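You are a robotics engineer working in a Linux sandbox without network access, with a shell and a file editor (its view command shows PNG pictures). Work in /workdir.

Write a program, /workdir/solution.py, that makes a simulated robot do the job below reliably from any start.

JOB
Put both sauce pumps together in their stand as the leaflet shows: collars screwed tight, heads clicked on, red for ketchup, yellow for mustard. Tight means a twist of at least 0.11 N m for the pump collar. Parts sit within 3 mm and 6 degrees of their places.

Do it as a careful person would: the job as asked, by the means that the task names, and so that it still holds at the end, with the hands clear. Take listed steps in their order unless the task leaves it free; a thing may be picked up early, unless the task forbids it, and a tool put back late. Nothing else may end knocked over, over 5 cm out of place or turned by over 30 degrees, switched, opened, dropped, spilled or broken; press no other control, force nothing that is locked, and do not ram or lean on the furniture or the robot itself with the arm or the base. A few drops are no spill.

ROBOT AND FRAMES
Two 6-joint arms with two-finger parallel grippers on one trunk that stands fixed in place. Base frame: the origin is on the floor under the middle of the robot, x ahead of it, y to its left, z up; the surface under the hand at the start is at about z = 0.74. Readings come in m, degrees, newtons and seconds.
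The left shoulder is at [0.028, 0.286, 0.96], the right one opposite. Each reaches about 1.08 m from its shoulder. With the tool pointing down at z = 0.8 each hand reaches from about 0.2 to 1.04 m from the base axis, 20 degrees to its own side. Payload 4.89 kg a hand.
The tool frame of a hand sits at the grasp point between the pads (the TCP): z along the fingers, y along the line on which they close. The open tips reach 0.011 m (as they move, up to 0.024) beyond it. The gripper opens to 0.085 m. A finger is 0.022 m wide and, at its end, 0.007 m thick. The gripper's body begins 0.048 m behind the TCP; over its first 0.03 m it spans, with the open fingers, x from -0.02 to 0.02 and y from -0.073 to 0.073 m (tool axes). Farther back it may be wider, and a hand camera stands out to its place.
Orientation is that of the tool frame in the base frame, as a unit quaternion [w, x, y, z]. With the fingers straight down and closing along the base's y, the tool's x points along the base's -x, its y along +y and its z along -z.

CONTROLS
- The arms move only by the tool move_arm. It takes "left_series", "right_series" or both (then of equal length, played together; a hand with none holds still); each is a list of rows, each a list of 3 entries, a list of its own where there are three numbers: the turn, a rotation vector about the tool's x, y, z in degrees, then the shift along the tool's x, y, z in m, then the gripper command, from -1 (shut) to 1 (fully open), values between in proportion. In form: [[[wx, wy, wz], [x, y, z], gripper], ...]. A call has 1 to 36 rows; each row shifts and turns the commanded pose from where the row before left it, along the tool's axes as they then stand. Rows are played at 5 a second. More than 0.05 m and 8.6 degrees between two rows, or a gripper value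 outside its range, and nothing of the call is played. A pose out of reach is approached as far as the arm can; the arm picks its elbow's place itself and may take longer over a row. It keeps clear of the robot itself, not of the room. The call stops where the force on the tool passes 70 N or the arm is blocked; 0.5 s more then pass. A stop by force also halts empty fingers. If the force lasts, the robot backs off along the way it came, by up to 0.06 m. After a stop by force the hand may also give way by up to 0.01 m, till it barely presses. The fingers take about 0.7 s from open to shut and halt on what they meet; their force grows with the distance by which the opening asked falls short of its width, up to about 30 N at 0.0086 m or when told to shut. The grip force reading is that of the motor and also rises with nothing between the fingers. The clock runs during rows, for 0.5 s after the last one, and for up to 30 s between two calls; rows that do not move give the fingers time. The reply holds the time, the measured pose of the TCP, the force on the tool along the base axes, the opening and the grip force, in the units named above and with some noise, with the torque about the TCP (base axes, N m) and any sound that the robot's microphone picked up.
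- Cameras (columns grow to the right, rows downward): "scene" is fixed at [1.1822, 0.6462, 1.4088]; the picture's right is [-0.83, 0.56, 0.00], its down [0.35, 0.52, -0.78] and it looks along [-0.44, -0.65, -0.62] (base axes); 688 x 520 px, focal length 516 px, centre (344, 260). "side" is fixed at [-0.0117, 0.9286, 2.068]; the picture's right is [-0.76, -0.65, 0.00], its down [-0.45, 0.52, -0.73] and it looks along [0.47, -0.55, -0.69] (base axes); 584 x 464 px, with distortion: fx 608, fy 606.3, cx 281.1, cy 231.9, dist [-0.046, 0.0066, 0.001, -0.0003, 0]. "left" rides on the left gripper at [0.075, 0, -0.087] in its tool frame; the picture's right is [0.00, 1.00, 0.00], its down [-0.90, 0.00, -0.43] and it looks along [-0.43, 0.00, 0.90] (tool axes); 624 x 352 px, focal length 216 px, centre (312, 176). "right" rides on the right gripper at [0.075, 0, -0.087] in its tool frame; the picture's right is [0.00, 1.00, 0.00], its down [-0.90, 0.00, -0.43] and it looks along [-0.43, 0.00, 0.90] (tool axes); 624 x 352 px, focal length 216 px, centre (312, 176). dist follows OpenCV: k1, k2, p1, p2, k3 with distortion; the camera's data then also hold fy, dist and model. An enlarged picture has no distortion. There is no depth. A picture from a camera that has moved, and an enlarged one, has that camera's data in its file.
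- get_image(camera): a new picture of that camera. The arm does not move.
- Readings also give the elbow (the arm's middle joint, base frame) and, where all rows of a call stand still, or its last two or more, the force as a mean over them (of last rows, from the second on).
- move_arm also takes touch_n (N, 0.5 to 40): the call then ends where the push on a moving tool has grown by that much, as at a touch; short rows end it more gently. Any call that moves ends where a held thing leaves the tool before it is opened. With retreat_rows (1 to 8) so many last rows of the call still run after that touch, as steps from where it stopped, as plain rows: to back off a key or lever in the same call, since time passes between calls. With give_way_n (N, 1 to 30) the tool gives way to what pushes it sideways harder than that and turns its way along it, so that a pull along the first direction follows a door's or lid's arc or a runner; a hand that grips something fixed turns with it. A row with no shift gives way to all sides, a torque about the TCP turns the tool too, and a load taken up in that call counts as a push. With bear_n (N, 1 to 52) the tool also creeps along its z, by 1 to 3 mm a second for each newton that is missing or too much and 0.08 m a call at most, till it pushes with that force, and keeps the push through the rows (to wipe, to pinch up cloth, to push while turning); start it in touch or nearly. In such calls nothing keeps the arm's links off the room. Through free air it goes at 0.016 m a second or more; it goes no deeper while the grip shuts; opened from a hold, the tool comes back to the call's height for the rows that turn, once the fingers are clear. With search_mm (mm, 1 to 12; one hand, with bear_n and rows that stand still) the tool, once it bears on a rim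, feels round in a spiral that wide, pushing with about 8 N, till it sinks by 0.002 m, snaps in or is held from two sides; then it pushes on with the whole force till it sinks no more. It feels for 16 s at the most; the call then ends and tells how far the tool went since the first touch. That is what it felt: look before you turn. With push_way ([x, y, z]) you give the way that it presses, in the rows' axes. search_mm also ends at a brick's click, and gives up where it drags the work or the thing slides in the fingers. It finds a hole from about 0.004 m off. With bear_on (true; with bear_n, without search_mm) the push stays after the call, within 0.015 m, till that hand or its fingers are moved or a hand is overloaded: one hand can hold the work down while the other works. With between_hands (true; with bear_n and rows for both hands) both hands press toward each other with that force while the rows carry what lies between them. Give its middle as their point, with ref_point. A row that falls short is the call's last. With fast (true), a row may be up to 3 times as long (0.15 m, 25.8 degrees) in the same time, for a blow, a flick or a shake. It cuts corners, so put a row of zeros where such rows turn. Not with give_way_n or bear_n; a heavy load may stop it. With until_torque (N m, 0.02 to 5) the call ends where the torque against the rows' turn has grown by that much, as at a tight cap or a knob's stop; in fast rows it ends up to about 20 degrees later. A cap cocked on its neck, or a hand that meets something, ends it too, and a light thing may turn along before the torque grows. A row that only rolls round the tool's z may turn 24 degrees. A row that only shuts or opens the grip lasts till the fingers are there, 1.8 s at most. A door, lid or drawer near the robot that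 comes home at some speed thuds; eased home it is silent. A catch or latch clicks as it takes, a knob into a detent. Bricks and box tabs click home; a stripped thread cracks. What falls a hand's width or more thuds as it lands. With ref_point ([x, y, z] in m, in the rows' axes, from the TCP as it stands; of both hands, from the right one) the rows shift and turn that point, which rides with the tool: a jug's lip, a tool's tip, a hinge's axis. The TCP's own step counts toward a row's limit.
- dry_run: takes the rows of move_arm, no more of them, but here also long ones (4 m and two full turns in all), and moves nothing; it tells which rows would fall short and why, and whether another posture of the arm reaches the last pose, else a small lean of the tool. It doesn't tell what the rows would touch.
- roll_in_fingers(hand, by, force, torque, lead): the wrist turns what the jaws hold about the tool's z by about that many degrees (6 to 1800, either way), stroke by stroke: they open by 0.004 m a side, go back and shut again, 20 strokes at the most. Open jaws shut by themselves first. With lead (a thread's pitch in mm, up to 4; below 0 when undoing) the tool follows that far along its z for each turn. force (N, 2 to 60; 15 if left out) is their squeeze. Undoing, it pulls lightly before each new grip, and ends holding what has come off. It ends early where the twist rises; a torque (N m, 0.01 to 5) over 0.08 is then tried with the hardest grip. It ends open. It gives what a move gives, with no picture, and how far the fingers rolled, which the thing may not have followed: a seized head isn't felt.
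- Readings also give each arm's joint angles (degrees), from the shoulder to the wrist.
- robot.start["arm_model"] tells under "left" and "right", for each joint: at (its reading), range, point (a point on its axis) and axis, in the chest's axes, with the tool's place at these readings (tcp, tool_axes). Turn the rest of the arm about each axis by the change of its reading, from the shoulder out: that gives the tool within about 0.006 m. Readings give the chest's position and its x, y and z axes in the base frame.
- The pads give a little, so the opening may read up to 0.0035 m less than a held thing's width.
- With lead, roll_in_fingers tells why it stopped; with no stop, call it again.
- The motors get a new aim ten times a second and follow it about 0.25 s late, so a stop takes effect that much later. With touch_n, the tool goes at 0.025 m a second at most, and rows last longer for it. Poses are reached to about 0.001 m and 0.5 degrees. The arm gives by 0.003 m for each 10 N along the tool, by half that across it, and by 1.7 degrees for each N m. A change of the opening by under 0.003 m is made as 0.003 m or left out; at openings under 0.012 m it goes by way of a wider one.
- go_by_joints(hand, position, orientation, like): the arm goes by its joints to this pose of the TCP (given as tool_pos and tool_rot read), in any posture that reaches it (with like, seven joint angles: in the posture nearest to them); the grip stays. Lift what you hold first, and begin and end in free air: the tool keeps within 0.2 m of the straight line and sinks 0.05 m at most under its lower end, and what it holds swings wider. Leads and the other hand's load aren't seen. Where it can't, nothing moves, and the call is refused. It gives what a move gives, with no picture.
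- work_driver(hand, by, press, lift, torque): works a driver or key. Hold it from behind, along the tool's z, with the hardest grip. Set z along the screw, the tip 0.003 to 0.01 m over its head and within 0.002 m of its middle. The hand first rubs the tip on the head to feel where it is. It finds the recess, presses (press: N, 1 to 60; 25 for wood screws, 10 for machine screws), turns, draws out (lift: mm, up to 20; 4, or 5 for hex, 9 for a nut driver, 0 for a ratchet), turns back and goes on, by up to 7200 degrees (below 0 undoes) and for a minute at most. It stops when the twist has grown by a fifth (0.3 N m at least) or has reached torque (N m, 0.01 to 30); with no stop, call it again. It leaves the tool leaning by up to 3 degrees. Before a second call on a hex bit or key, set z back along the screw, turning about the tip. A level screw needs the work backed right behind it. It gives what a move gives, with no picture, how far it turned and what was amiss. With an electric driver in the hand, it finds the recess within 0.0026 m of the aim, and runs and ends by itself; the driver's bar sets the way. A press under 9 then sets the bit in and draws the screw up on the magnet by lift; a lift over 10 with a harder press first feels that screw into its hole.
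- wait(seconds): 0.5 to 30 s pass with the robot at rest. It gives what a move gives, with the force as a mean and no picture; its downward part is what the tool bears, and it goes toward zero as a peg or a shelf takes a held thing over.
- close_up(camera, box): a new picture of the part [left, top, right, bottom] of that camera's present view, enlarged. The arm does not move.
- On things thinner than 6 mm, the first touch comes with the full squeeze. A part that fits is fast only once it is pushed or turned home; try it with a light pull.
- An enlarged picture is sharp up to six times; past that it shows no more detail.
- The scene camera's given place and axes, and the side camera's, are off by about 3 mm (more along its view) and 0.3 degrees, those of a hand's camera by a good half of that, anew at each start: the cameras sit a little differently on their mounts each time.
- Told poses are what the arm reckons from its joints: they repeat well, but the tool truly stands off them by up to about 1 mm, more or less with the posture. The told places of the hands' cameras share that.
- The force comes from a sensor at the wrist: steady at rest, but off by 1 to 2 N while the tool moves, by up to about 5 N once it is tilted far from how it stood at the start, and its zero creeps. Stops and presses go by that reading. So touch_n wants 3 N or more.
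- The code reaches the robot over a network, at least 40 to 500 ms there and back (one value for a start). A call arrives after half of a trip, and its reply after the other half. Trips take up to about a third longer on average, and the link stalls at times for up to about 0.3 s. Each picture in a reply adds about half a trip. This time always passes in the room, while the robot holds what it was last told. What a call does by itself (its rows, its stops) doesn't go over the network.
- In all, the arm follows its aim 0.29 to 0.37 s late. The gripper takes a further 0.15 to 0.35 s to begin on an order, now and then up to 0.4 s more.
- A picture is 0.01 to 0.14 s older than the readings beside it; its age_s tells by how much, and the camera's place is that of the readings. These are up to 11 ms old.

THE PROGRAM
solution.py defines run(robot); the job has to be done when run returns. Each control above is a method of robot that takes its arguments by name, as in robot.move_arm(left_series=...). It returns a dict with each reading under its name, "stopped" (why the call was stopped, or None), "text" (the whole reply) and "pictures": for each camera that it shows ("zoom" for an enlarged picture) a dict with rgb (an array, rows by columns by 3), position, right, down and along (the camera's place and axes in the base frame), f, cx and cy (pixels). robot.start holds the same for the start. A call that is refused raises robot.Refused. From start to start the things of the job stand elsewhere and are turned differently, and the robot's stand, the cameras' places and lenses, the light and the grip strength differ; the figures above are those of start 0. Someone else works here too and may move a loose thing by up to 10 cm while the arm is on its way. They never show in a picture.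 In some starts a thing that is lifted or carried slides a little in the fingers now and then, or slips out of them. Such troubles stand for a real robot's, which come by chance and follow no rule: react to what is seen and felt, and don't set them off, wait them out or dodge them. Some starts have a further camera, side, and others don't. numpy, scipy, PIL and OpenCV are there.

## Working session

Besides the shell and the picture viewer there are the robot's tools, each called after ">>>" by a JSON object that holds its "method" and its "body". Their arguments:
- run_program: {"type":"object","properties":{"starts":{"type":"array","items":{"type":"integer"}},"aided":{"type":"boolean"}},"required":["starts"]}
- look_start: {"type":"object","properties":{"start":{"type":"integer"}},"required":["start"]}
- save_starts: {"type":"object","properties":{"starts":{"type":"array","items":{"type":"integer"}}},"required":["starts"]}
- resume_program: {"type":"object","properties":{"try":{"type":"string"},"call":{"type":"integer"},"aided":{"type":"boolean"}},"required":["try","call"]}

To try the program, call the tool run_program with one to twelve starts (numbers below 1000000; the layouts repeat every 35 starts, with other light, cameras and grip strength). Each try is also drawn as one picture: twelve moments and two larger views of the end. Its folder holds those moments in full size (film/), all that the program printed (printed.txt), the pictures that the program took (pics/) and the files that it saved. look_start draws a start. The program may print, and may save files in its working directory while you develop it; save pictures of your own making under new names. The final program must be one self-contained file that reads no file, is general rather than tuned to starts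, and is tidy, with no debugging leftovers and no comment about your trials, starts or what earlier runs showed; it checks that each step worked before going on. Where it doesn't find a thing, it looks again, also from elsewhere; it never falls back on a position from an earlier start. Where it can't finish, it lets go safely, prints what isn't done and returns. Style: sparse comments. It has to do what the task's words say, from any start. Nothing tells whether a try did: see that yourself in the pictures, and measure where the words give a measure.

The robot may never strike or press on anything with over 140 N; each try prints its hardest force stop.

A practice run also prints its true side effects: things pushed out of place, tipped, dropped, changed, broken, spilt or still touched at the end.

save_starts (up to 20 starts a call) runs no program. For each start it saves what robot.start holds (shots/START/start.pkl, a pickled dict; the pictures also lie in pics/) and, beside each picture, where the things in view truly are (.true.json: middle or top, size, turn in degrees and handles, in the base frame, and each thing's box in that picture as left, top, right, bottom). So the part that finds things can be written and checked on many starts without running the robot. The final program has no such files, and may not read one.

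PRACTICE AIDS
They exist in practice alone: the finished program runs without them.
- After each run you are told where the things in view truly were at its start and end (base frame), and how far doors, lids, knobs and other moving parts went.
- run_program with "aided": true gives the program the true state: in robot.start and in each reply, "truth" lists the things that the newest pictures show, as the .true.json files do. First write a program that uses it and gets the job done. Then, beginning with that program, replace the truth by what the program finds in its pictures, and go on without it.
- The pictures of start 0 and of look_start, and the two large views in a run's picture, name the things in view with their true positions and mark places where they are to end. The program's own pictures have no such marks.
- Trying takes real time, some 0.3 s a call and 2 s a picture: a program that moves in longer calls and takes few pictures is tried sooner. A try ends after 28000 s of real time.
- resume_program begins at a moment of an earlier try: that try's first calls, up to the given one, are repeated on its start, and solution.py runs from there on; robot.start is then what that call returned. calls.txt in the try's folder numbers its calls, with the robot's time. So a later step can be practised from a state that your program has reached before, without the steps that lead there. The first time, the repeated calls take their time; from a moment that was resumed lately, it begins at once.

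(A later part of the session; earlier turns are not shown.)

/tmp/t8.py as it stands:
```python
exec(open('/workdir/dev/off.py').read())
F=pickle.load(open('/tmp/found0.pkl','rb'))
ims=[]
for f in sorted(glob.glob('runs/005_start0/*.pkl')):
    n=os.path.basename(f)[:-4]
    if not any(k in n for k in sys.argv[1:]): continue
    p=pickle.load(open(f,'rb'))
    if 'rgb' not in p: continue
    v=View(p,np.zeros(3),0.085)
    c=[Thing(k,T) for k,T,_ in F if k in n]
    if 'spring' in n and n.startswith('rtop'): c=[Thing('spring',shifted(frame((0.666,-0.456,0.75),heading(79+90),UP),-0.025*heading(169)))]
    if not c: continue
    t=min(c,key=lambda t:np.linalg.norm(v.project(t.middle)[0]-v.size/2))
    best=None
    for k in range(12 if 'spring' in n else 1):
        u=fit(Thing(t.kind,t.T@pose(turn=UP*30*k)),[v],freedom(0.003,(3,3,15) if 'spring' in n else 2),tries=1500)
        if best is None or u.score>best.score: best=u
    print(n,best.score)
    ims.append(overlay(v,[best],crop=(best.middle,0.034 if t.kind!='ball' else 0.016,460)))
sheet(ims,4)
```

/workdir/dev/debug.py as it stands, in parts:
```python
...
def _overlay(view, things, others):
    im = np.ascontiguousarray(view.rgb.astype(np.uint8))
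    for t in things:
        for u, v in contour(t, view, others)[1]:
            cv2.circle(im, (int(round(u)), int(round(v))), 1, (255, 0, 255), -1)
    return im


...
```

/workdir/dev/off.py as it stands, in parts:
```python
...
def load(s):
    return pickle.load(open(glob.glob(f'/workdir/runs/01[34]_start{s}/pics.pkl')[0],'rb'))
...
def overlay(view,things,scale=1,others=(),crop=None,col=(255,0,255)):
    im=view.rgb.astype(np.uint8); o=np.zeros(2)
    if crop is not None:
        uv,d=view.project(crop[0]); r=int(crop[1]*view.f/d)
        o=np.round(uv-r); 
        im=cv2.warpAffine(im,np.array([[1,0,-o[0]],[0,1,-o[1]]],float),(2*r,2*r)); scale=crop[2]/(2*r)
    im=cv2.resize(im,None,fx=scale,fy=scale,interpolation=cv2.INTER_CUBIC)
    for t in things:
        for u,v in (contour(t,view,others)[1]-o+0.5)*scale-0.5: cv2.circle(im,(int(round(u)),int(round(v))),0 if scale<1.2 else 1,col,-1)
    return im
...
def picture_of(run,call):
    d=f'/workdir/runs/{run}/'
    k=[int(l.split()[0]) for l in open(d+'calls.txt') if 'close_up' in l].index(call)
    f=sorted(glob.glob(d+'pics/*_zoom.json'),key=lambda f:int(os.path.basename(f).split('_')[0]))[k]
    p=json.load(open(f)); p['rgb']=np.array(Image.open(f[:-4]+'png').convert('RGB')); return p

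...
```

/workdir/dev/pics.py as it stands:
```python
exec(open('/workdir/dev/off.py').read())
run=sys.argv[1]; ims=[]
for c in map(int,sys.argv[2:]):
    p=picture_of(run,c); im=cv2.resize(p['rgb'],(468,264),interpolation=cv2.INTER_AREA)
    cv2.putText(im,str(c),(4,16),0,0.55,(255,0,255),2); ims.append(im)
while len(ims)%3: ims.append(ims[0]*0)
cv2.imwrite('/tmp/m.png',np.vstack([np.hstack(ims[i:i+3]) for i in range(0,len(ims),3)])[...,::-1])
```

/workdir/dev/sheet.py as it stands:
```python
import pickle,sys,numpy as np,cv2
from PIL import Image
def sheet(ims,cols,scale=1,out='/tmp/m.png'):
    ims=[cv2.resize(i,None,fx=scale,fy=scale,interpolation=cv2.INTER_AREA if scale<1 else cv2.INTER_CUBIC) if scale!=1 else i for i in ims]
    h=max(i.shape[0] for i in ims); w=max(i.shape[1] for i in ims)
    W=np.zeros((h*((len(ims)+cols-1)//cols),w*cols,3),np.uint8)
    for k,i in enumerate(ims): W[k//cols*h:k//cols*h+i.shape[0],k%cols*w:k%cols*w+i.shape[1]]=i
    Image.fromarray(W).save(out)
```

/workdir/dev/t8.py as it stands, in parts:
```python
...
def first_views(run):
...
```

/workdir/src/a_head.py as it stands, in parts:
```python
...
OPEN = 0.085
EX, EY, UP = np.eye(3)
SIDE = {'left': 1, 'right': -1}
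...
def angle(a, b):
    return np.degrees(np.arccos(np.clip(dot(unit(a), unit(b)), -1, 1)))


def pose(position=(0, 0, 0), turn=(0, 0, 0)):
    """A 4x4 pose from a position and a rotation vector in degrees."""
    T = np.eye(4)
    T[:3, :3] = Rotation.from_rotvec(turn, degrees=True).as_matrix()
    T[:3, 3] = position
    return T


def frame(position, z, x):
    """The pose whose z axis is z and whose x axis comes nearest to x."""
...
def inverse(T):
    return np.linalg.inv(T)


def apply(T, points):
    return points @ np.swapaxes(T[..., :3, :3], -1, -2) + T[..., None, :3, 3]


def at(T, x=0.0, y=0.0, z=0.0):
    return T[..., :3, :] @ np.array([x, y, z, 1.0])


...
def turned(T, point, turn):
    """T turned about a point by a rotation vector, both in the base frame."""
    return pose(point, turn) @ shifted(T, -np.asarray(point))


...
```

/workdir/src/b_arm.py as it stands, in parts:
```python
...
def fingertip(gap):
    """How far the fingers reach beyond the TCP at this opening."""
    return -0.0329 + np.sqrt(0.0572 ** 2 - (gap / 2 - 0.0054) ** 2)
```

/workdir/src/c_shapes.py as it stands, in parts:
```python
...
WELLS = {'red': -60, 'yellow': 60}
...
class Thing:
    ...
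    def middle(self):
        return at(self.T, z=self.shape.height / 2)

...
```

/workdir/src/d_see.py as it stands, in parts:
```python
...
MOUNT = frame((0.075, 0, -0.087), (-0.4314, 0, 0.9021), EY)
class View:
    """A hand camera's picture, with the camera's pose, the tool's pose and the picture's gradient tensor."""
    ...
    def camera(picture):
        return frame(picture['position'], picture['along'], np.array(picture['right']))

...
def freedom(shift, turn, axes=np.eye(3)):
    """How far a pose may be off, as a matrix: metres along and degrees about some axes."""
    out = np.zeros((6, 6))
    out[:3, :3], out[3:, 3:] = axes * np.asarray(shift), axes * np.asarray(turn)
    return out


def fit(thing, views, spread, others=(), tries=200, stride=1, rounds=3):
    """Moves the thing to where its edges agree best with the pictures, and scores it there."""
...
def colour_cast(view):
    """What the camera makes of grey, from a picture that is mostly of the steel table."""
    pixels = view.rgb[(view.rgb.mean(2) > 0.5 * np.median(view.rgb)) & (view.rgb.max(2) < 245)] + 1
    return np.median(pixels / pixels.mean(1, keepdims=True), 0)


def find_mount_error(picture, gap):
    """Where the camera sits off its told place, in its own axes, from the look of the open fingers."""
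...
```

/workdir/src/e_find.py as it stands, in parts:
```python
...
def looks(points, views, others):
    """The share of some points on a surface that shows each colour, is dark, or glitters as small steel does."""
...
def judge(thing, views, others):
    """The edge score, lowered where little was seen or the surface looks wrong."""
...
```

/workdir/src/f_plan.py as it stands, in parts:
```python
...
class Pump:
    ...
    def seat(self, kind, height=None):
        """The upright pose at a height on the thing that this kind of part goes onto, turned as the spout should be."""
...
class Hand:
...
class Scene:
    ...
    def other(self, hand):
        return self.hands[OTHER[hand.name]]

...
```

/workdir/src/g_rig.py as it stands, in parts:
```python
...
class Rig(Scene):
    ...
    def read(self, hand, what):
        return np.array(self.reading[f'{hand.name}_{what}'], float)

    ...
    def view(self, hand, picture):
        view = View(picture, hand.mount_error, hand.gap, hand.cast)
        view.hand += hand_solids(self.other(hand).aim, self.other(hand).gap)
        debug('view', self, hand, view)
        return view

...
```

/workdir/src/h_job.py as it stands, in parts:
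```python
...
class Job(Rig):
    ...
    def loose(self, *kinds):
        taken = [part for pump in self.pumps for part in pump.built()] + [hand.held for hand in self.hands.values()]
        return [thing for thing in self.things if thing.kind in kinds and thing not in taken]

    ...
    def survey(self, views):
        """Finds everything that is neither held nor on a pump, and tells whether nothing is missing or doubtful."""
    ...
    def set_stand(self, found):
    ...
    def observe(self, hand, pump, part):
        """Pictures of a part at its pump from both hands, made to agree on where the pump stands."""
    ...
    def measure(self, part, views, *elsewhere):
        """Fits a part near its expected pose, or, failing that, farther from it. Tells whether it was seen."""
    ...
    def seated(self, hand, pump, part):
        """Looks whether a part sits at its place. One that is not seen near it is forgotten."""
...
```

>>> {"method": "run_program", "body": {"starts": [1421,1423], "aided": true}}

```text
start 1421: the program ran to its end; ended at 901 s after 387 calls; force stops 0; side effects: none; picture: runs/049_start1421/film.png
truly, at the start (base frame, m): sauce pump stand middle [0.761, 0.052, 0.765], turned -90.0 degrees; sauce jar middle [0.953, 0.428, 0.788], turned 31.0 degrees; steel jar cover middle [0.88, 0.275, 0.759], turned -90.0 degrees; pump barrel middle [0.775, 0.41, 0.801], turned -90.0 degrees; valve ball middle [0.657, 0.296, 0.756], turned 123.0 degrees; pump spring middle [0.781, 0.503, 0.75], turned -2.0 degrees; pump plunger middle [0.718, 0.269, 0.787], turned 96.0 degrees; sauce jar middle [0.947, -0.315, 0.789], turned -46.0 degrees; steel jar cover middle [0.88, -0.175, 0.759], turned -90.0 degrees; pump barrel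 middle [0.842, -0.415, 0.758], turned 113.0 degrees; valve ball middle [0.704, -0.295, 0.756], turned 110.0 degrees; pump spring middle [0.811, -0.252, 0.773], turned -4.0 degrees; pump plunger middle [0.739, -0.118, 0.787], turned -145.0 degrees; pump collar middle [0.656, 0.225, 0.755], turned 76.0 degrees; red pump head middle [0.725, 0.332, 0.759], turned -37.0 degrees; pump collar middle [0.646, -0.131, 0.754], turned 25.0 degrees
truly, at the end (base frame, m): sauce pump stand middle [0.761, 0.052, 0.765], turned -90.0 degrees; sauce jar middle [0.762, 0.112, 0.79], turned -36.0 degrees; steel jar cover middle [0.761, 0.112, 0.838], turned -88.0 degrees; pump barrel middle [0.76, 0.112, 0.817], turned -106.0 degrees; valve ball middle [0.76, 0.112, 0.777], turned 93.0 degrees; pump spring middle [0.76, 0.112, 0.812], turned -155.0 degrees; pump plunger middle [0.759, 0.112, 0.876], turned -38.0 degrees; sauce jar middle [0.762, -0.01, 0.79], turned -10.0 degrees; steel jar cover middle [0.762, -0.009, 0.838], turned -119.0 degrees; pump barrel middle [0.761, -0.008, 0.817], turned -170.0 degrees; pump spring middle [0.761, -0.008, 0.812], turned -8.0 degrees; pump plunger middle [0.76, -0.008, 0.876], turned -127.0 degrees; pump collar middle [0.76, 0.112, 0.867], turned 57.0 degrees; red pump head middle [0.742, 0.111, 0.915], turned -90.0 degrees; pump collar middle [0.761, -0.008, 0.867], turned 22.0 degrees; yellow pump head middle [0.743, -0.008, 0.915], turned -89.0 degrees
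Both pumps are assembled.

start 1423: the program ran to its end; ended at 1190 s after 579 calls; force stops 0; side effects: none; picture: runs/049_start1423/film.png
truly, at the start (base frame, m): sauce pump stand middle [0.767, 0.055, 0.765], turned -87.0 degrees; sauce jar middle [0.878, 0.447, 0.79], turned 84.0 degrees; steel jar cover middle [0.88, 0.275, 0.759], turned -90.0 degrees; pump barrel middle [0.692, 0.328, 0.801], turned -134.0 degrees; valve ball middle [0.764, 0.312, 0.756], turned 126.0 degrees; pump spring middle [0.711, 0.486, 0.75], turned -168.0 degrees; pump plunger middle [0.799, 0.253, 0.787], turned 165.0 degrees; sauce jar middle [0.88, -0.29, 0.79], turned -90.0 degrees; steel jar cover middle [0.85, -0.148, 0.759], turned 112.0 degrees; pump barrel middle [0.751, -0.185, 0.801], turned -5.0 degrees; valve ball middle [0.882, -0.368, 0.748], turned 58.0 degrees; pump spring middle [0.739, -0.236, 0.773], turned 171.0 degrees; pump plunger middle [0.662, -0.196, 0.787], turned 92.0 degrees; pump collar middle [0.705, 0.217, 0.756], turned 180.0 degrees; red pump head middle [0.719, 0.397, 0.759], turned -85.0 degrees; pump collar middle [0.68, -0.261, 0.756], turned 2.0 degrees
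truly, at the end (base frame, m): sauce pump stand middle [0.767, 0.055, 0.765], turned -87.0 degrees; sauce jar middle [0.765, 0.114, 0.79], turned -6.0 degrees; steel jar cover middle [0.765, 0.115, 0.838], turned -75.0 degrees; pump barrel middle [0.764, 0.115, 0.817], turned -144.0 degrees; valve ball middle [0.764, 0.115, 0.777], turned 41.0 degrees; pump spring middle [0.764, 0.115, 0.812], turned -56.0 degrees; pump plunger middle [0.764, 0.116, 0.876], turned 83.0 degrees; sauce jar middle [0.769, -0.005, 0.79], turned 44.0 degrees; steel jar cover middle [0.769, -0.005, 0.838], turned 126.0 degrees; pump barrel middle [0.77, -0.005, 0.817], turned 102.0 degrees; pump spring middle [0.77, -0.005, 0.812], turned -108.0 degrees; pump plunger middle [0.77, -0.004, 0.876], turned -155.0 degrees; pump collar middle [0.764, 0.115, 0.867], turned 100.0 degrees; red pump head middle [0.746, 0.115, 0.915], turned -87.0 degrees; pump collar middle [0.77, -0.005, 0.867], turned 50.0 degrees; yellow pump head middle [0.753, -0.004, 0.915], turned -88.0 degrees
Mishap: the barrel has slipped out.
Mishap: the barrel could not be taken.
Mishap: the barrel could not be taken.
Mishap: the spring is not where it was.
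Mishap: the plunger is not where it was.
Both pumps are assembled.
```

```bash
cd /workdir; awk '/=== .*jar/,/=== .*barrel/' runs/049_start1421/log.txt | cut -c1-170 | head -70; grep -n "def observe" -A32 src/h_job.py
```

```text
  === jar red
   call 3 cpu 0
  #1 survey blue b 0.40; green  0.55; stand 0.39; leafle 0.49; jar 0.69 t9; jar 0.64 t8; cover 0.54; cover 0.53; head 0.68; head 0.49; barrel 0.56 t87; barrel 0.36; colla
    grasp left jar at [ 953.1  429.1  786.1] tilt 8 lean 8/10 low 60.0 open 21
    #2 inspect jar s0.64 seen 0.66 judged 0.52 moved [ 0.4  0.5  0.6] 0.3d tilt 8.6 TRUE err [ 0.5  1.6 -1.2] tilt 9
  shut 4.8 for 4.6
    #3 landmark stand s0.50 seen 0.39 moved [ 0.3  0.9  0. ] 0.0d tilt 0.0 TRUE err [ 0.   1.6  0. ] tilt 0
    #4 twin stand s0.57 seen 0.41 moved [-0.8 -1.9  0.1] 0.0d tilt 0.0 TRUE err [-0.8 -0.3  0.1] tilt 0
    #5 part jar s0.57 seen 0.94 moved [-0.2  1.2  1.2] 0.9d tilt 1.2 TRUE err [ 0.6  1.7 -0.6] tilt 1
  lowered: short -0.2 of depth 42.0, drop 0.0
    #6 landmark stand s0.50 seen 0.38 moved [-0.3 -0.2  0. ] 0.0d tilt 0.0 TRUE err [-0.3  1.4  0. ] tilt 0
    #7 twin stand s0.60 seen 0.31 moved [-1.  -1.9  0.4] 0.0d tilt 0.0 TRUE err [-1.3 -0.5  0.4] tilt 0
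    #8 part jar s0.63 seen 1.08 moved [ 0.2  0.4 -0.4] 0.4d tilt 0.3 TRUE err [ 0.9  1.7  0. ] tilt 0
  seated: off [ 0.4  0.4 -0.5] tilt 0.3 yaw 113.1
  === jar yellow
   call 44 cpu 43
    grasp right jar at [ 947.1 -315.5  788.5] tilt 9 lean 4/10 low 60.0 open 21
    #9 inspect jar s0.66 seen 0.66 judged 0.54 moved [ 0.3  0.2  0. ] 0.1d tilt 9.5 TRUE err [ 0.3 -0.3 -0.5] tilt 10
  shut 4.8 for 4.6
    #10 landmark stand s0.54 seen 0.34 moved [-0.1 -1.5  0. ] 0.0d tilt 0.0 TRUE err [-0.4 -0.1  0. ] tilt 0
    #11 twin stand s0.59 seen 0.11 moved [ 0.8  1.  -1.6] 0.0d tilt 0.0 TRUE err [ 0.4  0.9 -1.6] tilt 0
    #12 part jar s0.62 seen 0.95 moved [ 1.6 -0.4  1.3] 1.2d tilt 1.2 TRUE err [-0.3  0.7 -0.2] tilt 1
  lowered: short -0.4 of depth 42.0, drop 0.0
    #13 landmark stand s0.58 seen 0.36 moved [-0.3  0.   0. ] 0.0d tilt 0.0 TRUE err [-0.7 -0.1  0. ] tilt 0
    #14 twin stand s0.60 seen 0.11 moved [ 1.   1.1 -1.5] 0.0d tilt 0.0 TRUE err [ 0.3  1.  -1.5] tilt 0
    #15 part jar s0.69 seen 1.08 moved [-0.4  0.1 -0. ] 0.1d tilt 0.1 TRUE err [-0.3  0.3  0.2] tilt 0
  seated: off [ 0.  -0.6 -0.3] tilt 0.1 yaw -142.8
  === cover red
   call 60 cpu 46
    grasp left cover at [ 879.5  275.8  757.9] tilt 1 lean 1/0 low 11.5 open 59
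    #16 inspect cover s0.64 seen 0.63 judged 0.52 moved [ 1.   0.3 -0.6] 0.2d tilt 1.0 TRUE err [ 0.5  1.1 -1.7] tilt 0
  shut 41.3 for 43.0
    #17 landmark jar s0.69 seen 0.11 moved [-0.2 -0.6  0. ] 0.0d tilt 0.0 TRUE err [ 0.8  1.2  0.5] tilt 0
    #18 twin jar s0.59 seen 0.31 moved [-0.2 -0.7 -0.1] 0.0d tilt 0.0 TRUE err [ 0.6  0.5  0.4] tilt 0
    #19 part cover s0.44 seen 0.79 moved [ 0.3  0.1 -0.4] 1.2d tilt 1.1 TRUE err [-0.   0.9  0.4] tilt 1
  lowered: short -0.1 of depth 6.0, drop 0.0
    #20 landmark jar s0.69 seen 0.00 moved [-0.   0.1  0. ] 0.0d tilt 0.0 TRUE err [ 0.8  1.3  0.5] tilt 0
    #21 twin jar s0.72 seen 0.05 moved [-0.3 -0.6  0. ] 0.0d tilt 0.0 TRUE err [ 0.5  0.6  0.5] tilt 0
    #22 part cover s0.52 seen 1.06 moved [-0.  -0.  -0.1] 0.3d tilt 0.4 TRUE err [-0.2  1.  -0.3] tilt 0
  seated: off [ 0.1 -0.3 -0.3] tilt 0.4 yaw 134.7
  === cover yellow
   call 76 cpu 48
    grasp right cover at [ 879.3 -175.2  758.5] tilt 0 lean 0/0 low 11.5 open 59
    #23 inspect cover s0.62 seen 0.62 judged 0.50 moved [ 0.9  0.9 -0.8] 0.1d tilt 0.1 TRUE err [ 0.2  0.8 -1.3] tilt 0
  shut 41.9 for 43.0
    #24 landmark jar s0.53 seen 0.12 moved [-0.3 -0.1  0. ] 0.0d tilt 0.0 TRUE err [-0.5  0.2  0.5] tilt 0
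    #25 twin jar s0.67 seen 0.32 moved [ 0.9  1.4 -1.5] 0.0d tilt 0.0 TRUE err [ 0.4  1.6 -1. ] tilt 0
    #26 part cover s0.54 seen 0.81 moved [ 0.4  0.4 -0.2] 0.7d tilt 0.8 TRUE err [ 0.1  0.5 -0.4] tilt 0
  lowered: short -0.2 of depth 6.0, drop 0.0
    #27 landmark jar s0.29 seen 0.00 moved [ 0.  0.  0.] 0.0d tilt 0.0 TRUE err [-0.5  0.2  0.5] tilt 0
    #28 twin jar s0.73 seen 0.06 moved [ 0.8  1.1  0. ] 0.0d tilt 0.0 TRUE err [ 0.3  1.3  0.5] tilt 0
    #29 part cover s0.58 seen 1.05 moved [ 0.6  0.1 -1.4] 0.2d tilt 0.4 TRUE err [-0.   0.8 -1.6] tilt 0
  seated: off [ 0.5 -0.3 -1.6] tilt 0.4 yaw 149.7
  === barrel red
237:    def observe(self, hand, pump, part):
238-        """Pictures of a part at its pump from both hands, made to agree on where the pump stands."""
239-        landmark, mouth = pump.parts[LANDMARKS[part.kind]], pump.mouth(part.kind)[:3, 3]
240-        points, others = body(landmark), self.others(landmark)
241-        near = (np.linalg.norm((points - mouth)[:, :2], axis=1) < 0.055) & (points[:, 2] > points[:, 2].max() - 0.025)
242-        points = np.vstack([body(part), points[near]])
243-        own, side = self.look(hand, points), self.look(self.other(hand), points)
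244-        turn, level = {'barrel': 5, 'stand': 0.3}.get(landmark.kind, 0), angle(own.eye - points[-1], UP) > 60
245-        spread = freedom((0.002, 0.002, 0.001 if level else 0), (0, 0, turn))
246-        mine = fit(Thing(landmark.kind, landmark.T), [own], spread, others, 600)
247-        debug('fit', self, 'landmark', [own], mine, landmark.T, others)
248-        place = mine.T if mine.score > 0.25 and mine.seen > 0.04 else landmark.T
249-        sink = UP * (landmark.T - place)[2, 3]
250-        place, own.eye, own.tool = shifted(place, sink), own.eye + sink, shifted(own.tool, sink)
251-        twin = fit(Thing(landmark.kind, place), [side], freedom(0.002, 0), others, 800)
252-        debug('fit', self, 'twin', [side], twin, place, others)
253-        if twin.score < 0.2:
254-            raise Missing(f'the {landmark.kind} is not where it was')
255-        side.eye, shift = side.eye + (place - twin.T)[:3, 3], (place - landmark.T)[:3, 3]
256-        for thing in pump.built() if part is hand.held else [*pump.built(), part]:
257-            thing.T = shifted(thing.T, shift)
258-        landmark.T = place
259-        if part.kind in ('collar', 'head'):
260-            self.find_stem(pump.parts['plunger'], [own, side])
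261-        return [own, side]
262-
263-    def find_stem(self, plunger, views):
264-        """The plunger may lean on its spring."""
265-        others = self.others(plunger)
266-        near, far = (fit(Thing('plunger', plunger.T), views, freedom((reach, reach, 0), (1, 1, 0)), others, 800)
267-                     for reach in (0.001, 0.003))
268-        trial = far if far.score > near.score + 0.05 else near
269-        debug('fit', self, 'stem', views, trial, plunger.T, others)
```

```bash
cd /workdir; export OMP_NUM_THREADS=1; cat > dev/t12.py <<'E'
exec(open('/workdir/dev/t8.py').read().split('def one')[0])
run='048_start1421'; d=f'/workdir/runs/{run}/'
calls=[int(l.split()[0]) for l in open(d+'calls.txt') if 'close_up' in l]
job=Job.__new__(Job); job.hands={}
for k,n in enumerate(SIDE):
    v=View({**json.load(open(d+f'pics/000_{n}.json')),'rgb':np.array(Image.open(d+f'pics/000_{n}.png').convert('RGB'))},np.zeros(3),0.085)
    job.hands[n]=Hand(n,v.tool,colour_cast(v)); job.hands[n].mount_error=find_mount_error(picture_of(run,calls[k]),0.0852)[0]
job.things=[]; job.pumps=[Pump(c) for c in WELLS]; job.mistaken=[]
if os.path.exists('/tmp/t12.pkl'): job.things=[Thing(*t) for t in pickle.load(open('/tmp/t12.pkl','rb'))]; job.set_stand([t for t in job.things if t.kind=='stand'])
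else:
    job.survey(first_views(run)); pickle.dump([(t.kind,t.T,t.colour) for t in job.things],open('/tmp/t12.pkl','wb'))
L,R=job.hands.values(); red,yel=job.pumps
ims=[]
def debug(what,*a):
    if what!='fit': return
    _,tag,views,t,before,others,*s=a
    print(f'   {tag} {t.kind} s{t.score:.2f} seen {t.seen:.2f} at {t.middle*1000} moved {(t.middle-Thing(t.kind,before).middle)*1000} tilt {angle(t.axis,UP):.1f}')
    if tag!='part' : ims.extend(overlay(v,[t],0.75,others) for v in views)
def pictures(hand,a,b,gap):
    P={hand:picture_of(run,a),job.other(hand):picture_of(run,b)}
    for h,p in P.items(): h.aim=View.camera(p)@inverse(MOUNT); h.gap=gap if h is hand else OPEN
    job.look=lambda h,pts: job.view(h,P[h])
    print(a,b)
def take(kind,side): return max(job.loose(kind),key=lambda t:side*t.middle[1])
for pump,hand,a,b in ((red,L,43,44),(yel,R,59,60)):
    jar=take('jar',SIDE[hand.name]); jar.T=pump.seat('jar'); pictures(hand,a,b,0.0166); print(job.seated(hand,pump,jar)); pump.parts['jar']=jar
c=take('cover',1); c.T=red.seat('cover'); pictures(L,75,76,0.055); print(job.seated(L,red,c)); red.parts['cover']=c
c=take('cover',-1); R.held=c; ims.clear(); R.hold=None
for a in (86,91,94,135,140,208):
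    pictures(R,a,a+1,0.0419)
    if R.hold is None: R.hold=frame(UP*(0.0115+fingertip(0.043)),-UP,EX)
    c.T=R.aim@inverse(R.hold)
    try:
        views=job.observe(R,yel,c)
        swung=[turned(c.T,at(R.aim,z=0.012),R.aim[:3,1]*turn) for turn in (-18,18)]
        job.measure(c,views,*swung); R.hold=inverse(c.T)@views[0].tool
    except Trouble as e: print(e)
cv2.imwrite('/tmp/m.png',np.vstack([np.hstack(ims[i:i+2]) for i in range(0,10,2)])[...,::-1])
E
sed -i 's/im=view.rgb.astype(np.uint8); o=np.zeros(2)/im=view.rgb.clip(0,255).astype(np.uint8); o=np.zeros(2)/' dev/off.py; sed -i 's/view.rgb.astype(np.uint8)/view.rgb.clip(0, 255).astype(np.uint8)/' dev/debug.py; python3 dev/t12.py
```

```text
43 44
   landmark stand s0.51 seen 0.38 at [760.66  53.32 765.  ] moved [-0.12  0.86  0.  ] tilt 0.0
   twin stand s0.60 seen 0.32 at [759.73  51.92 765.49] moved [-0.92 -1.4   0.49] tilt 0.0
   part jar s0.64 seen 1.08 at [761.66 112.82 790.09] moved [ 1.41 -0.5  -0.41] tilt 0.3
True
59 60
   landmark stand s0.57 seen 0.34 at [760.71  52.13 765.  ] moved [ 0.05 -1.19  0.  ] tilt 0.0
   twin stand s0.57 seen 0.11 at [761.12  53.12 763.78] moved [ 0.41  0.99 -1.22] tilt 0.0
   part jar s0.67 seen 1.08 at [761.06  -7.55 790.17] moved [ 0.26  0.32 -0.33] tilt 0.1
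True
75 76
   landmark jar s0.31 seen 0.00 at [761.6  112.87 790.5 ] moved [-0.15 -0.12  0.  ] tilt 0.0
   twin jar s0.62 seen 0.06 at [761.14 111.98 790.5 ] moved [-0.61 -1.01  0.  ] tilt 0.0
   part cover s0.51 seen 1.06 at [761.39 113.13 838.07] moved [-0.35  0.15  0.07] tilt 0.4
True
86 87
   landmark jar s0.46 seen 0.09 at [763.06  -6.19 790.5 ] moved [1.9 1.3 0. ] tilt 0.0
   twin jar s0.65 seen 0.32 at [761.35  -6.06 789.3 ] moved [-1.71  0.14 -1.2 ] tilt 0.0
   part cover s0.47 seen 0.82 at [762.12  -6.95 857.34] moved [ 0.53  0.16 -0.33] tilt 0.2
91 92
   landmark jar s0.37 seen 0.20 at [760.64  -7.75 790.5 ] moved [-2.42 -1.55  0.  ] tilt 0.0
   twin jar s0.66 seen 0.31 at [761.37  -6.33 789.05] moved [ 0.73  1.42 -1.45] tilt 0.0
   part cover s0.54 seen 0.81 at [762.55  -6.31 857.82] moved [-0.09 -0.13  0.38] tilt 2.8
94 95
   landmark jar s0.46 seen 0.23 at [760.46  -8.37 790.5 ] moved [-0.18 -0.63  0.  ] tilt 0.0
   twin jar s0.68 seen 0.32 at [761.22  -6.51 788.99] moved [ 0.76  1.86 -1.51] tilt 0.0
   part cover s0.51 seen 0.81 at [764.62  -5.09 858.33] moved [0.01 0.06 0.08] tilt 0.4
135 136
   landmark jar s0.40 seen 0.23 at [761.22  -7.82 790.5 ] moved [0.76 0.55 0.  ] tilt 0.0
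   twin jar s0.61 seen 0.31 at [762.75  -6.44 789.  ] moved [ 1.53  1.38 -1.5 ] tilt 0.0
   part cover s0.50 seen 0.81 at [764.79  -3.98 858.73] moved [-0.41 -0.19 -0.21] tilt 0.7
140 141
   landmark jar s0.48 seen 0.25 at [761.7   -7.85 790.5 ] moved [ 0.48 -0.03  0.  ] tilt 0.0
   twin jar s0.63 seen 0.31 at [762.73  -6.45 788.97] moved [ 1.02  1.4  -1.53] tilt 0.0
   part cover s0.52 seen 0.81 at [767.01  -2.62 859.23] moved [-0.07 -0.17  0.26] tilt 1.6
208 209
   landmark jar s0.55 seen 0.25 at [762.18  -7.71 790.5 ] moved [0.48 0.14 0.  ] tilt 0.0
   twin jar s0.61 seen 0.31 at [762.7   -6.86 789.29] moved [ 0.52  0.86 -1.21] tilt 0.0
   part cover s0.56 seen 0.79 at [768.19  -1.78 858.18] moved [ 0.2  -0.01 -0.37] tilt 0.9
```

View /tmp/m.png

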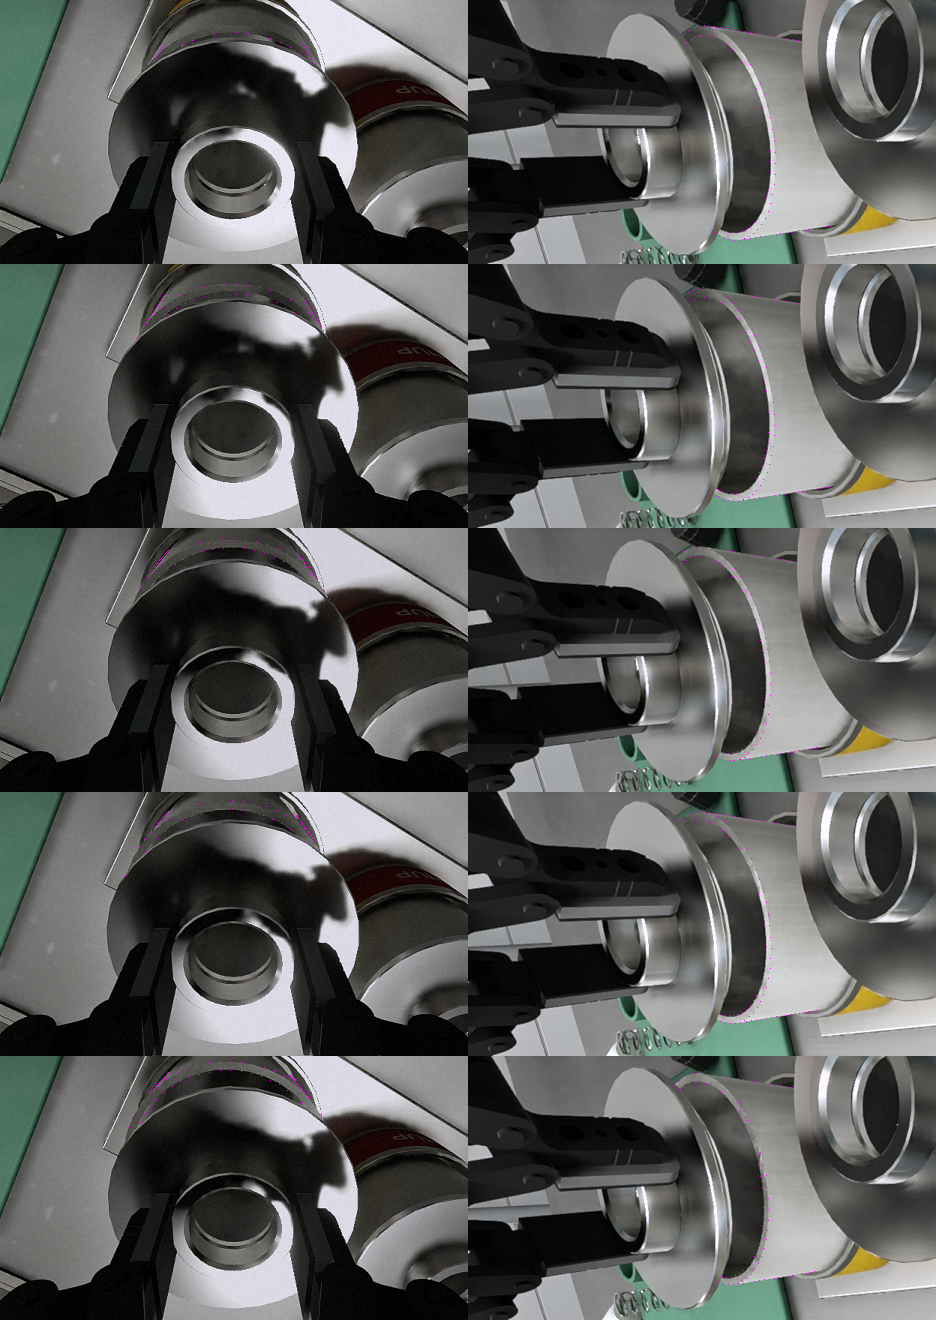

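```bash
cd /workdir; awk '{t=$2; if ($4=="close_up") printf "[%s:%d] ", $1, t; else printf ". "}' runs/048_start1423/calls.txt | fold -w 200 | sed -n 2,16p
```

```text
0] [38:71] . [40:74] [41:74] . [43:76] [44:76] . [46:79] [47:79] . [49:82] [50:82] . [52:85] [53:85] . . [56:96] . . . . . . . [64:115] [65:115] . . . [69:125] [70:126] . . [73:131] . . . . . . [80:14
8] [81:148] . . . [85:159] [86:159] . . [89:164] . . . . . . [96:181] [97:181] . . . [101:189] [102:189] . . [105:195] . . . . . . . [113:217] [114:217] . [116:219] [117:219] . [119:222] [120:222] . [
122:224] [123:224] . [125:227] [126:227] . [128:230] [129:231] . [131:233] [132:233] . [134:235] [135:235] . . [138:246] . . . . . . [145:265] [146:265] . . . [150:272] [151:273] . . [154:278] . . . .
 . . [161:296] [162:296] . . . [166:308] [167:308] . . [170:314] . . . . . . [177:331] [178:331] . . . [182:343] [183:343] . . [186:355] . . [189:362] [190:362] . [192:364] [193:364] . [195:367] [196:
368] . [198:370] [199:370] . [201:372] [202:372] . [204:375] [205:375] . [207:378] [208:378] . [210:381] [211:382] . . [214:392] [215:392] . [217:394] [218:394] . [220:396] [221:396] . [223:399] [224:
399] . [226:402] [227:402] . [229:405] [230:405] . [232:408] [233:408] . [235:411] [236:411] . . [239:425] . . [242:433] [243:433] . [245:435] [246:435] . [248:437] [249:438] . [251:440] [252:440] . [
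254:442] [255:442] . [257:444] [258:444] . [260:447] [261:447] . [263:449] [264:449] . . [267:459] [268:459] . [270:462] [271:462] . [273:465] [274:465] . [276:467] [277:467] . [279:469] [280:469] . [
282:472] [283:472] . [285:475] [286:475] . [288:478] [289:478] . . [292:488] . . [295:495] . . . . . . [302:512] [303:512] . . . . . . [310:527] . . [313:532] . . [316:539] [317:539] . [319:542] [320:
542] . [322:544] [323:544] . [325:546] [326:547] . [328:549] [329:549] . [331:551] [332:551] . [334:553] [335:553] . [337:556] [338:556] . . [341:567] . . . . . . [348:585] [349:585] . . . . . . [356:
599] . . [359:607] . . . . . . [366:624] [367:624] . . . . . [373:640] . . [376:646] . . . . . . [383:662] [384:663] . . . . . [390:676] . . [393:682] . . . . . . [400:701] [401:701] . . . [405:711] [
406:712] . . [409:717] . . . . . . [416:734] [417:734] . . . [421:744] [422:744] . . [425:751] . . . . . . [432:768] [433:768] . . . [437:779] [438:779] . [440:786] . . . [444:797] . . . . . . . . . .
 . . . . . . . . . . . . [467:863] . [469:867] . [471:870] . . . [475:892] . . . . . . . [483:913] [484:913] . . . [488:924] [489:924] . [491:930] . . . [495:944] . . . . . . . . . . . . . . . . . . .
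 . . . . . . [521:1013] . [523:1016] . [525:1020] [526:1020] . . . . . . [533:1032] . [535:1036] [536:1036] . . . . . . [543:1047] . [545:1051] . . [548:1065] . . . . . . [555:1082] [556:1082] . . . .
 [561:1094] [562:1094] . . [565:1104] . . . . . . [572:1120] [573:1120] . . . . [578:1132] [579:1132] . . 
```

```bash
cd /workdir; python3 dev/pics.py 048_start1423 186 239 292 295 302 303 310 313 341 348 349 356 359 373 390
```

```text
(no output)
```

View /tmp/m.png

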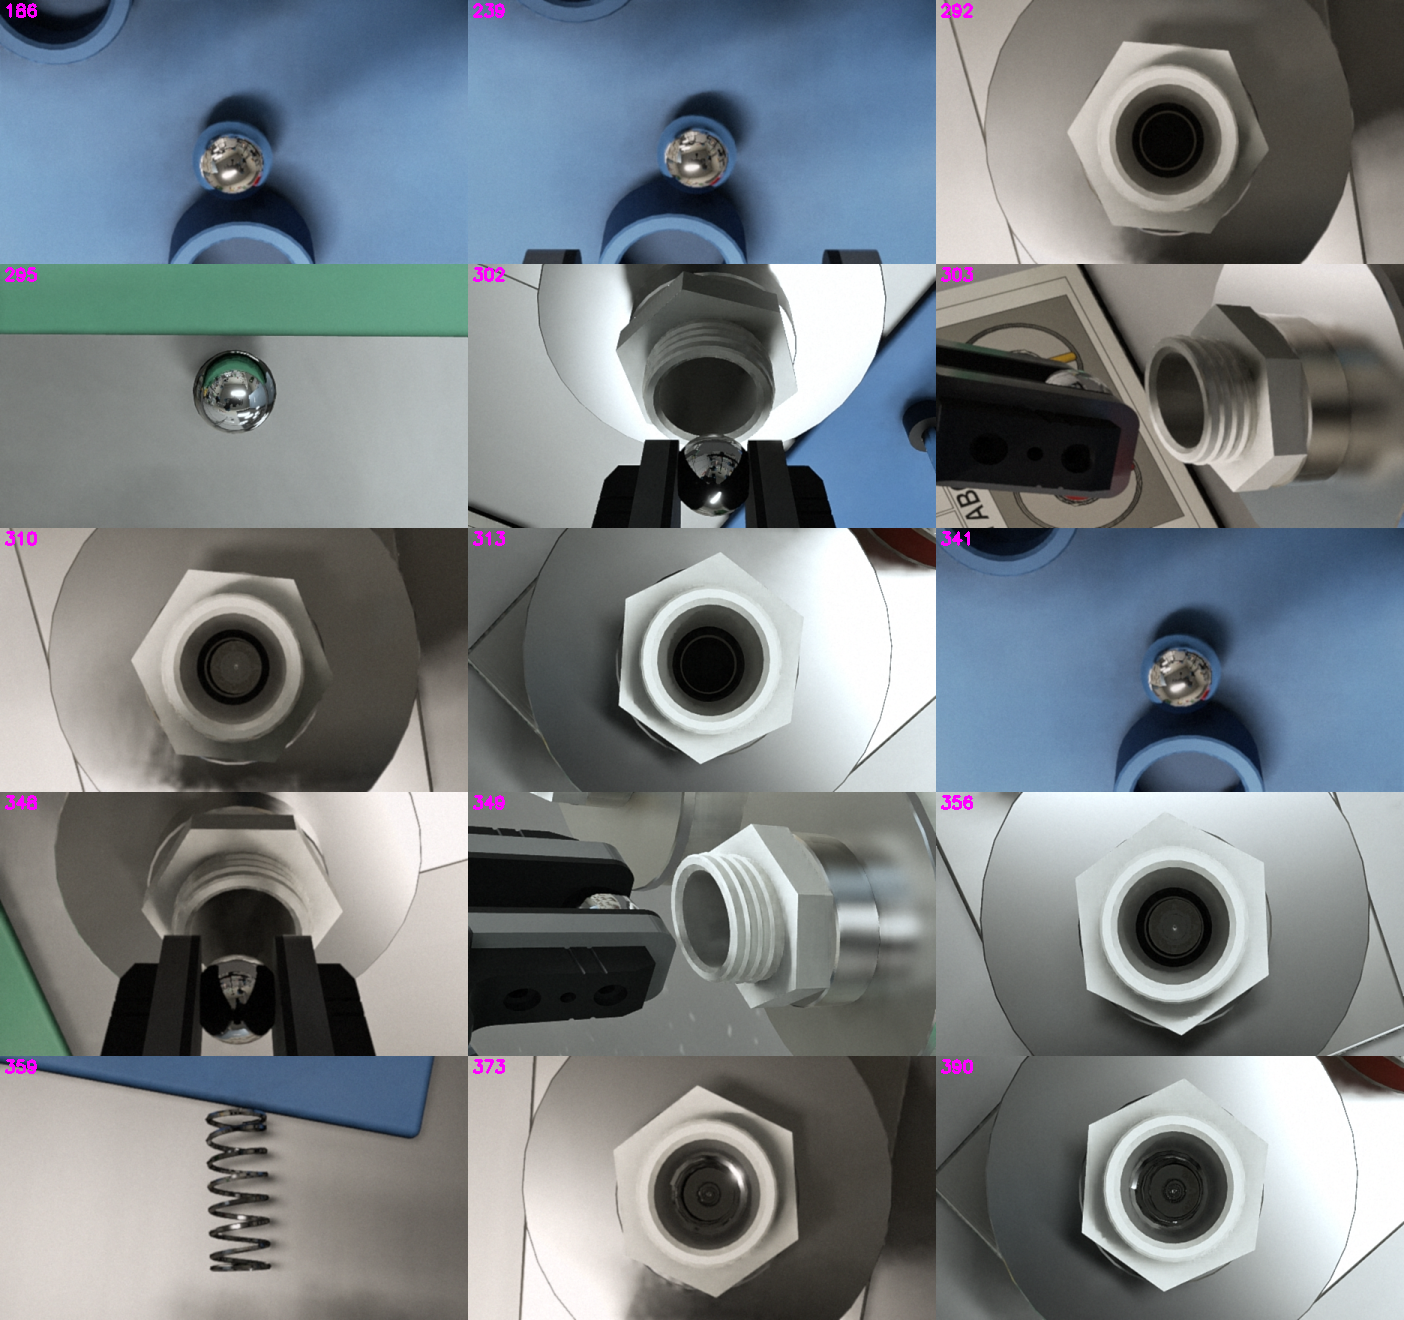

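```bash
cd /workdir; export OMP_NUM_THREADS=1; grep -h "inspect ball" runs/0[34]*_start*/log.txt | awk '{print substr($4,2), $8, $0}' | sort -k2 -n | head -40 | cut -c1-160; grep -h "inspect ball" runs/0[34]*_start*/log.txt | wc -l; cat > /tmp/v.py <<'E'
exec(open('/workdir/dev/t8.py').read().split('def one')[0])
run='048_start1423'
d=f'/workdir/runs/{run}/'
calls=[int(l.split()[0]) for l in open(d+'calls.txt') if 'close_up' in l]
me=find_mount_error(picture_of(run,calls[0]),0.0852)[0]
cast=colour_cast(View({**json.load(open(d+f'pics/000_left.json')),'rgb':np.array(Image.open(d+f'pics/000_left.png').convert('RGB'))},np.zeros(3),0.085))
ims=[]
for c in (186,239,341):
    v=View(picture_of(run,c),me,0.032,cast)
    t=Thing('ball',pose((0.764,0.312,0.748))); spread=freedom((0.003,0.003,0.001),(1,1,5))
    fit(t,[v],spread,[],600); print(c,t.middle*1000,t.score,t.seen,judge(t,[v],[]),looks(apply(t.T,t.shape.patches[0][2]),[v],[])['glitter'],v.noise)
    ims.append(overlay(v,[t],crop=(t.middle,0.014,420)))
cv2.imwrite('/tmp/m.png',np.hstack(ims)[...,::-1])
E
python3 /tmp/v.py
```

```text
0.40 0.11     #59 inspect ball s0.40 seen 0.85 judged 0.11 moved [ 0.8 -1.   0.1] 0.1d tilt 0.0 TRUE err [-90.6 108.2  -8.1] tilt 0
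0.37 0.13     #56 inspect ball s0.37 seen 0.85 judged 0.13 moved [ 1.6 -1.4  0.1] 0.0d tilt 0.1 TRUE err [-90.6 108.1  -7.9] tilt 0
0.50 0.33     #49 inspect ball s0.50 seen 0.85 judged 0.33 moved [-0.2  0.7  0. ] 0.0d tilt 0.0 TRUE err [-0.2  0.9  0.1] tilt 0
0.54 0.34     #52 inspect ball s0.54 seen 0.85 judged 0.34 moved [ 0.6  0.1 -0.2] 0.0d tilt 0.0 TRUE err [-1.2 -0.4 -0.3] tilt 0
0.53 0.38     #52 inspect ball s0.53 seen 0.84 judged 0.38 moved [ 1.3  1.4 -0.1] 0.0d tilt 0.0 TRUE err [-0.3  1.  -0.1] tilt 0
0.56 0.38     #49 inspect ball s0.56 seen 0.85 judged 0.38 moved [-0.3 -0.4 -0. ] 0.1d tilt 0.1 TRUE err [ 1.3  0.6 -0.1] tilt 59
0.49 0.39     #44 inspect ball s0.49 seen 0.85 judged 0.39 moved [-0.9  0.1 -0.3] 0.0d tilt 0.0 TRUE err [ 0.8  0.3 -0.4] tilt 0
0.54 0.39     #60 inspect ball s0.54 seen 0.85 judged 0.39 moved [ 1.3 -0.3 -0.1] 0.1d tilt 0.3 TRUE err [ 0.5  0.4 -0.2] tilt 0
0.42 0.40     #80 inspect ball s0.42 seen 0.85 judged 0.40 moved [ 1.1 -0.4 -0. ] 0.0d tilt 0.5 TRUE err [-0.4 -4.  -8. ] tilt 1
0.45 0.40     #59 inspect ball s0.45 seen 0.85 judged 0.40 moved [-0.9 -0.5 -0.1] 0.0d tilt 0.0 TRUE err [-1.1  0.6 -0. ] tilt 0
0.51 0.40     #65 inspect ball s0.51 seen 0.85 judged 0.40 moved [ 1.4  0.7  0. ] 0.1d tilt 0.2 TRUE err [-0.5 -2.9 -7.9] tilt 0
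0.52 0.40     #45 inspect ball s0.52 seen 0.85 judged 0.40 moved [ 1.3  0.3 -0.2] 0.1d tilt 0.0 TRUE err [-0.7  1.2 -0.3] tilt 0
0.52 0.40     #50 inspect ball s0.52 seen 0.85 judged 0.40 moved [ 0.9 -0.4 -0.2] 0.1d tilt 0.1 TRUE err [ 0.2 -0.6 -0.1] tilt 0
0.49 0.42     #86 inspect ball s0.49 seen 0.85 judged 0.42 moved [ 2.6 -0.7  0.1] 0.1d tilt 0.5 TRUE err [ 2.1 -1.  -7.9] tilt 1
0.48 0.43     #54 inspect ball s0.48 seen 0.84 judged 0.43 moved [ 3.5  2.8  0.1] 0.0d tilt 0.0 TRUE err [ 1.2  0.3 -0.2] tilt 0
0.51 0.43     #51 inspect ball s0.51 seen 0.85 judged 0.43 moved [ 0.2 -0.7 -0.2] 0.0d tilt 0.0 TRUE err [-0.3 -0.8 -0.2] tilt 0
0.51 0.43     #83 inspect ball s0.51 seen 0.85 judged 0.43 moved [ 3.6  1.9  0.1] 0.1d tilt 0.5 TRUE err [ 1.5 -1.7 -7.9] tilt 1
0.52 0.43     #50 inspect ball s0.52 seen 0.85 judged 0.43 moved [-0.4  1.1 -0.1] 0.1d tilt 0.1 TRUE err [ 1.4 -0.7 -0. ] tilt 0
0.55 0.43     #49 inspect ball s0.55 seen 0.85 judged 0.43 moved [-0.4 -0.5 -0.2] 0.0d tilt 0.0 TRUE err [-0.4 -0.3 -0.2] tilt 0
0.58 0.43     #49 inspect ball s0.58 seen 0.85 judged 0.43 moved [ 0.1 -0.2 -0.2] 0.1d tilt 0.1 TRUE err [-0.4 -0.  -0.3] tilt 0
0.47 0.45     #68 inspect ball s0.47 seen 0.86 judged 0.45 moved [ 0.4  1.2  0.1] 0.1d tilt 0.2 TRUE err [-1.3 -2.7 -7.7] tilt 0
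0.56 0.45     #48 inspect ball s0.56 seen 0.85 judged 0.45 moved [ 0.7 -0.6 -0.1] 0.1d tilt 0.1 TRUE err [ 1.5 -0.2 -0.4] tilt 0
0.52 0.46     #44 inspect ball s0.52 seen 0.85 judged 0.46 moved [-1.5  0.4 -0.3] 0.0d tilt 0.0 TRUE err [ 0.4 -0.2 -0.3] tilt 0
0.52 0.46     #59 inspect ball s0.52 seen 0.85 judged 0.46 moved [-0.9 -0.4 -0.2] 0.0d tilt 0.1 TRUE err [-0.5 -0.1  0. ] tilt 0
0.58 0.46     #46 inspect ball s0.58 seen 0.85 judged 0.46 moved [ 0.6  1.  -0.3] 0.0d tilt 0.0 TRUE err [-1.   1.  -0.3] tilt 0
0.58 0.47     #47 inspect ball s0.58 seen 0.85 judged 0.47 moved [-1.3  0.8 -0.4] 0.1d tilt 0.1 TRUE err [ 0.5 -0.7 -0.5] tilt 0
0.49 0.48     #48 inspect ball s0.49 seen 0.86 judged 0.48 moved [-0.3 -0.4 -0.1] 0.0d tilt 0.1 TRUE err [-0.5 -0.8 -0.1] tilt 0
0.57 0.48     #52 inspect ball s0.57 seen 0.85 judged 0.48 moved [-1.6 -0.  -0.2] 0.1d tilt 0.1 TRUE err [-0.3 -0.6 -0.3] tilt 0
0.60 0.48     #53 inspect ball s0.60 seen 0.85 judged 0.48 moved [-0.3 -0.6 -0.2] 0.0d tilt 0.1 TRUE err [-0.7 -0.6 -0.2] tilt 0
0.61 0.48     #55 inspect ball s0.61 seen 0.84 judged 0.48 moved [-0.1 -1.1 -0.3] 0.1d tilt 0.1 TRUE err [ 1.3  1.2 -0. ] tilt 0
0.49 0.49     #54 inspect ball s0.49 seen 0.85 judged 0.49 moved [ 0.2  1.5 -0.1] 0.0d tilt 0.1 TRUE err [ 1.4 -0.7 -0. ] tilt 0
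0.53 0.49     #77 inspect ball s0.53 seen 0.85 judged 0.49 moved [ 2.1  1.   0. ] 0.1d tilt 0.4 TRUE err [ 0.2 -2.5 -7.6] tilt 1
0.54 0.50     #49 inspect ball s0.54 seen 0.85 judged 0.50 moved [-0.6 -0.1  0. ] 0.1d tilt 0.1 TRUE err [-0.6  0.3  0. ] tilt 0
0.58 0.50     #47 inspect ball s0.58 seen 0.85 judged 0.50 moved [-0.5 -0.6 -0.3] 0.0d tilt 0.0 TRUE err [-0.6  0.2 -0.4] tilt 0
0.56 0.51     #48 inspect ball s0.56 seen 0.83 judged 0.51 moved [ 0.7  0.7 -0.1] 0.1d tilt 0.1 TRUE err [ 0.4 -1.1  0.1] tilt 0
0.57 0.51     #53 inspect ball s0.57 seen 0.85 judged 0.51 moved [-0.2 -0.4 -0.2] 0.1d tilt 0.1 TRUE err [-1.6 -0.9 -0.4] tilt 0
0.59 0.51     #46 inspect ball s0.59 seen 0.85 judged 0.51 moved [-0.2 -0.5 -0.4] 0.1d tilt 0.1 TRUE err [ 1.2  0.6 -0.5] tilt 0
0.60 0.51     #49 inspect ball s0.60 seen 0.85 judged 0.51 moved [ 0.3 -0.3 -0.2] 0.1d tilt 0.1 TRUE err [-0.1 -0.4 -0.1] tilt 0
0.60 0.51     #49 inspect ball s0.60 seen 0.85 judged 0.51 moved [-0.3  0.8  0. ] 0.1d tilt 0.1 TRUE err [ 0.4 -0.1 -0. ] tilt 115
0.64 0.51     #46 inspect ball s0.64 seen 0.79 judged 0.51 moved [-0.1  1.2 -0.3] 0.1d tilt 0.0 TRUE err [-0.3  1.5 -0.4] tilt 0
80
186 [765.18 312.49 755.96] 0.48400217294692993 0.8441776424259333 0.4396200207401709 1.0696958165479418 3.512479
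239 [765.15 312.47 755.86] 0.49657121300697327 0.8474756216073963 0.3543545494289343 0.8399076748722549 3.4869785
341 [764.98 312.31 755.9 ] 0.49566400051116943 0.8490265685242491 0.44606630929596197 1.0589313416862973 3.480663
```

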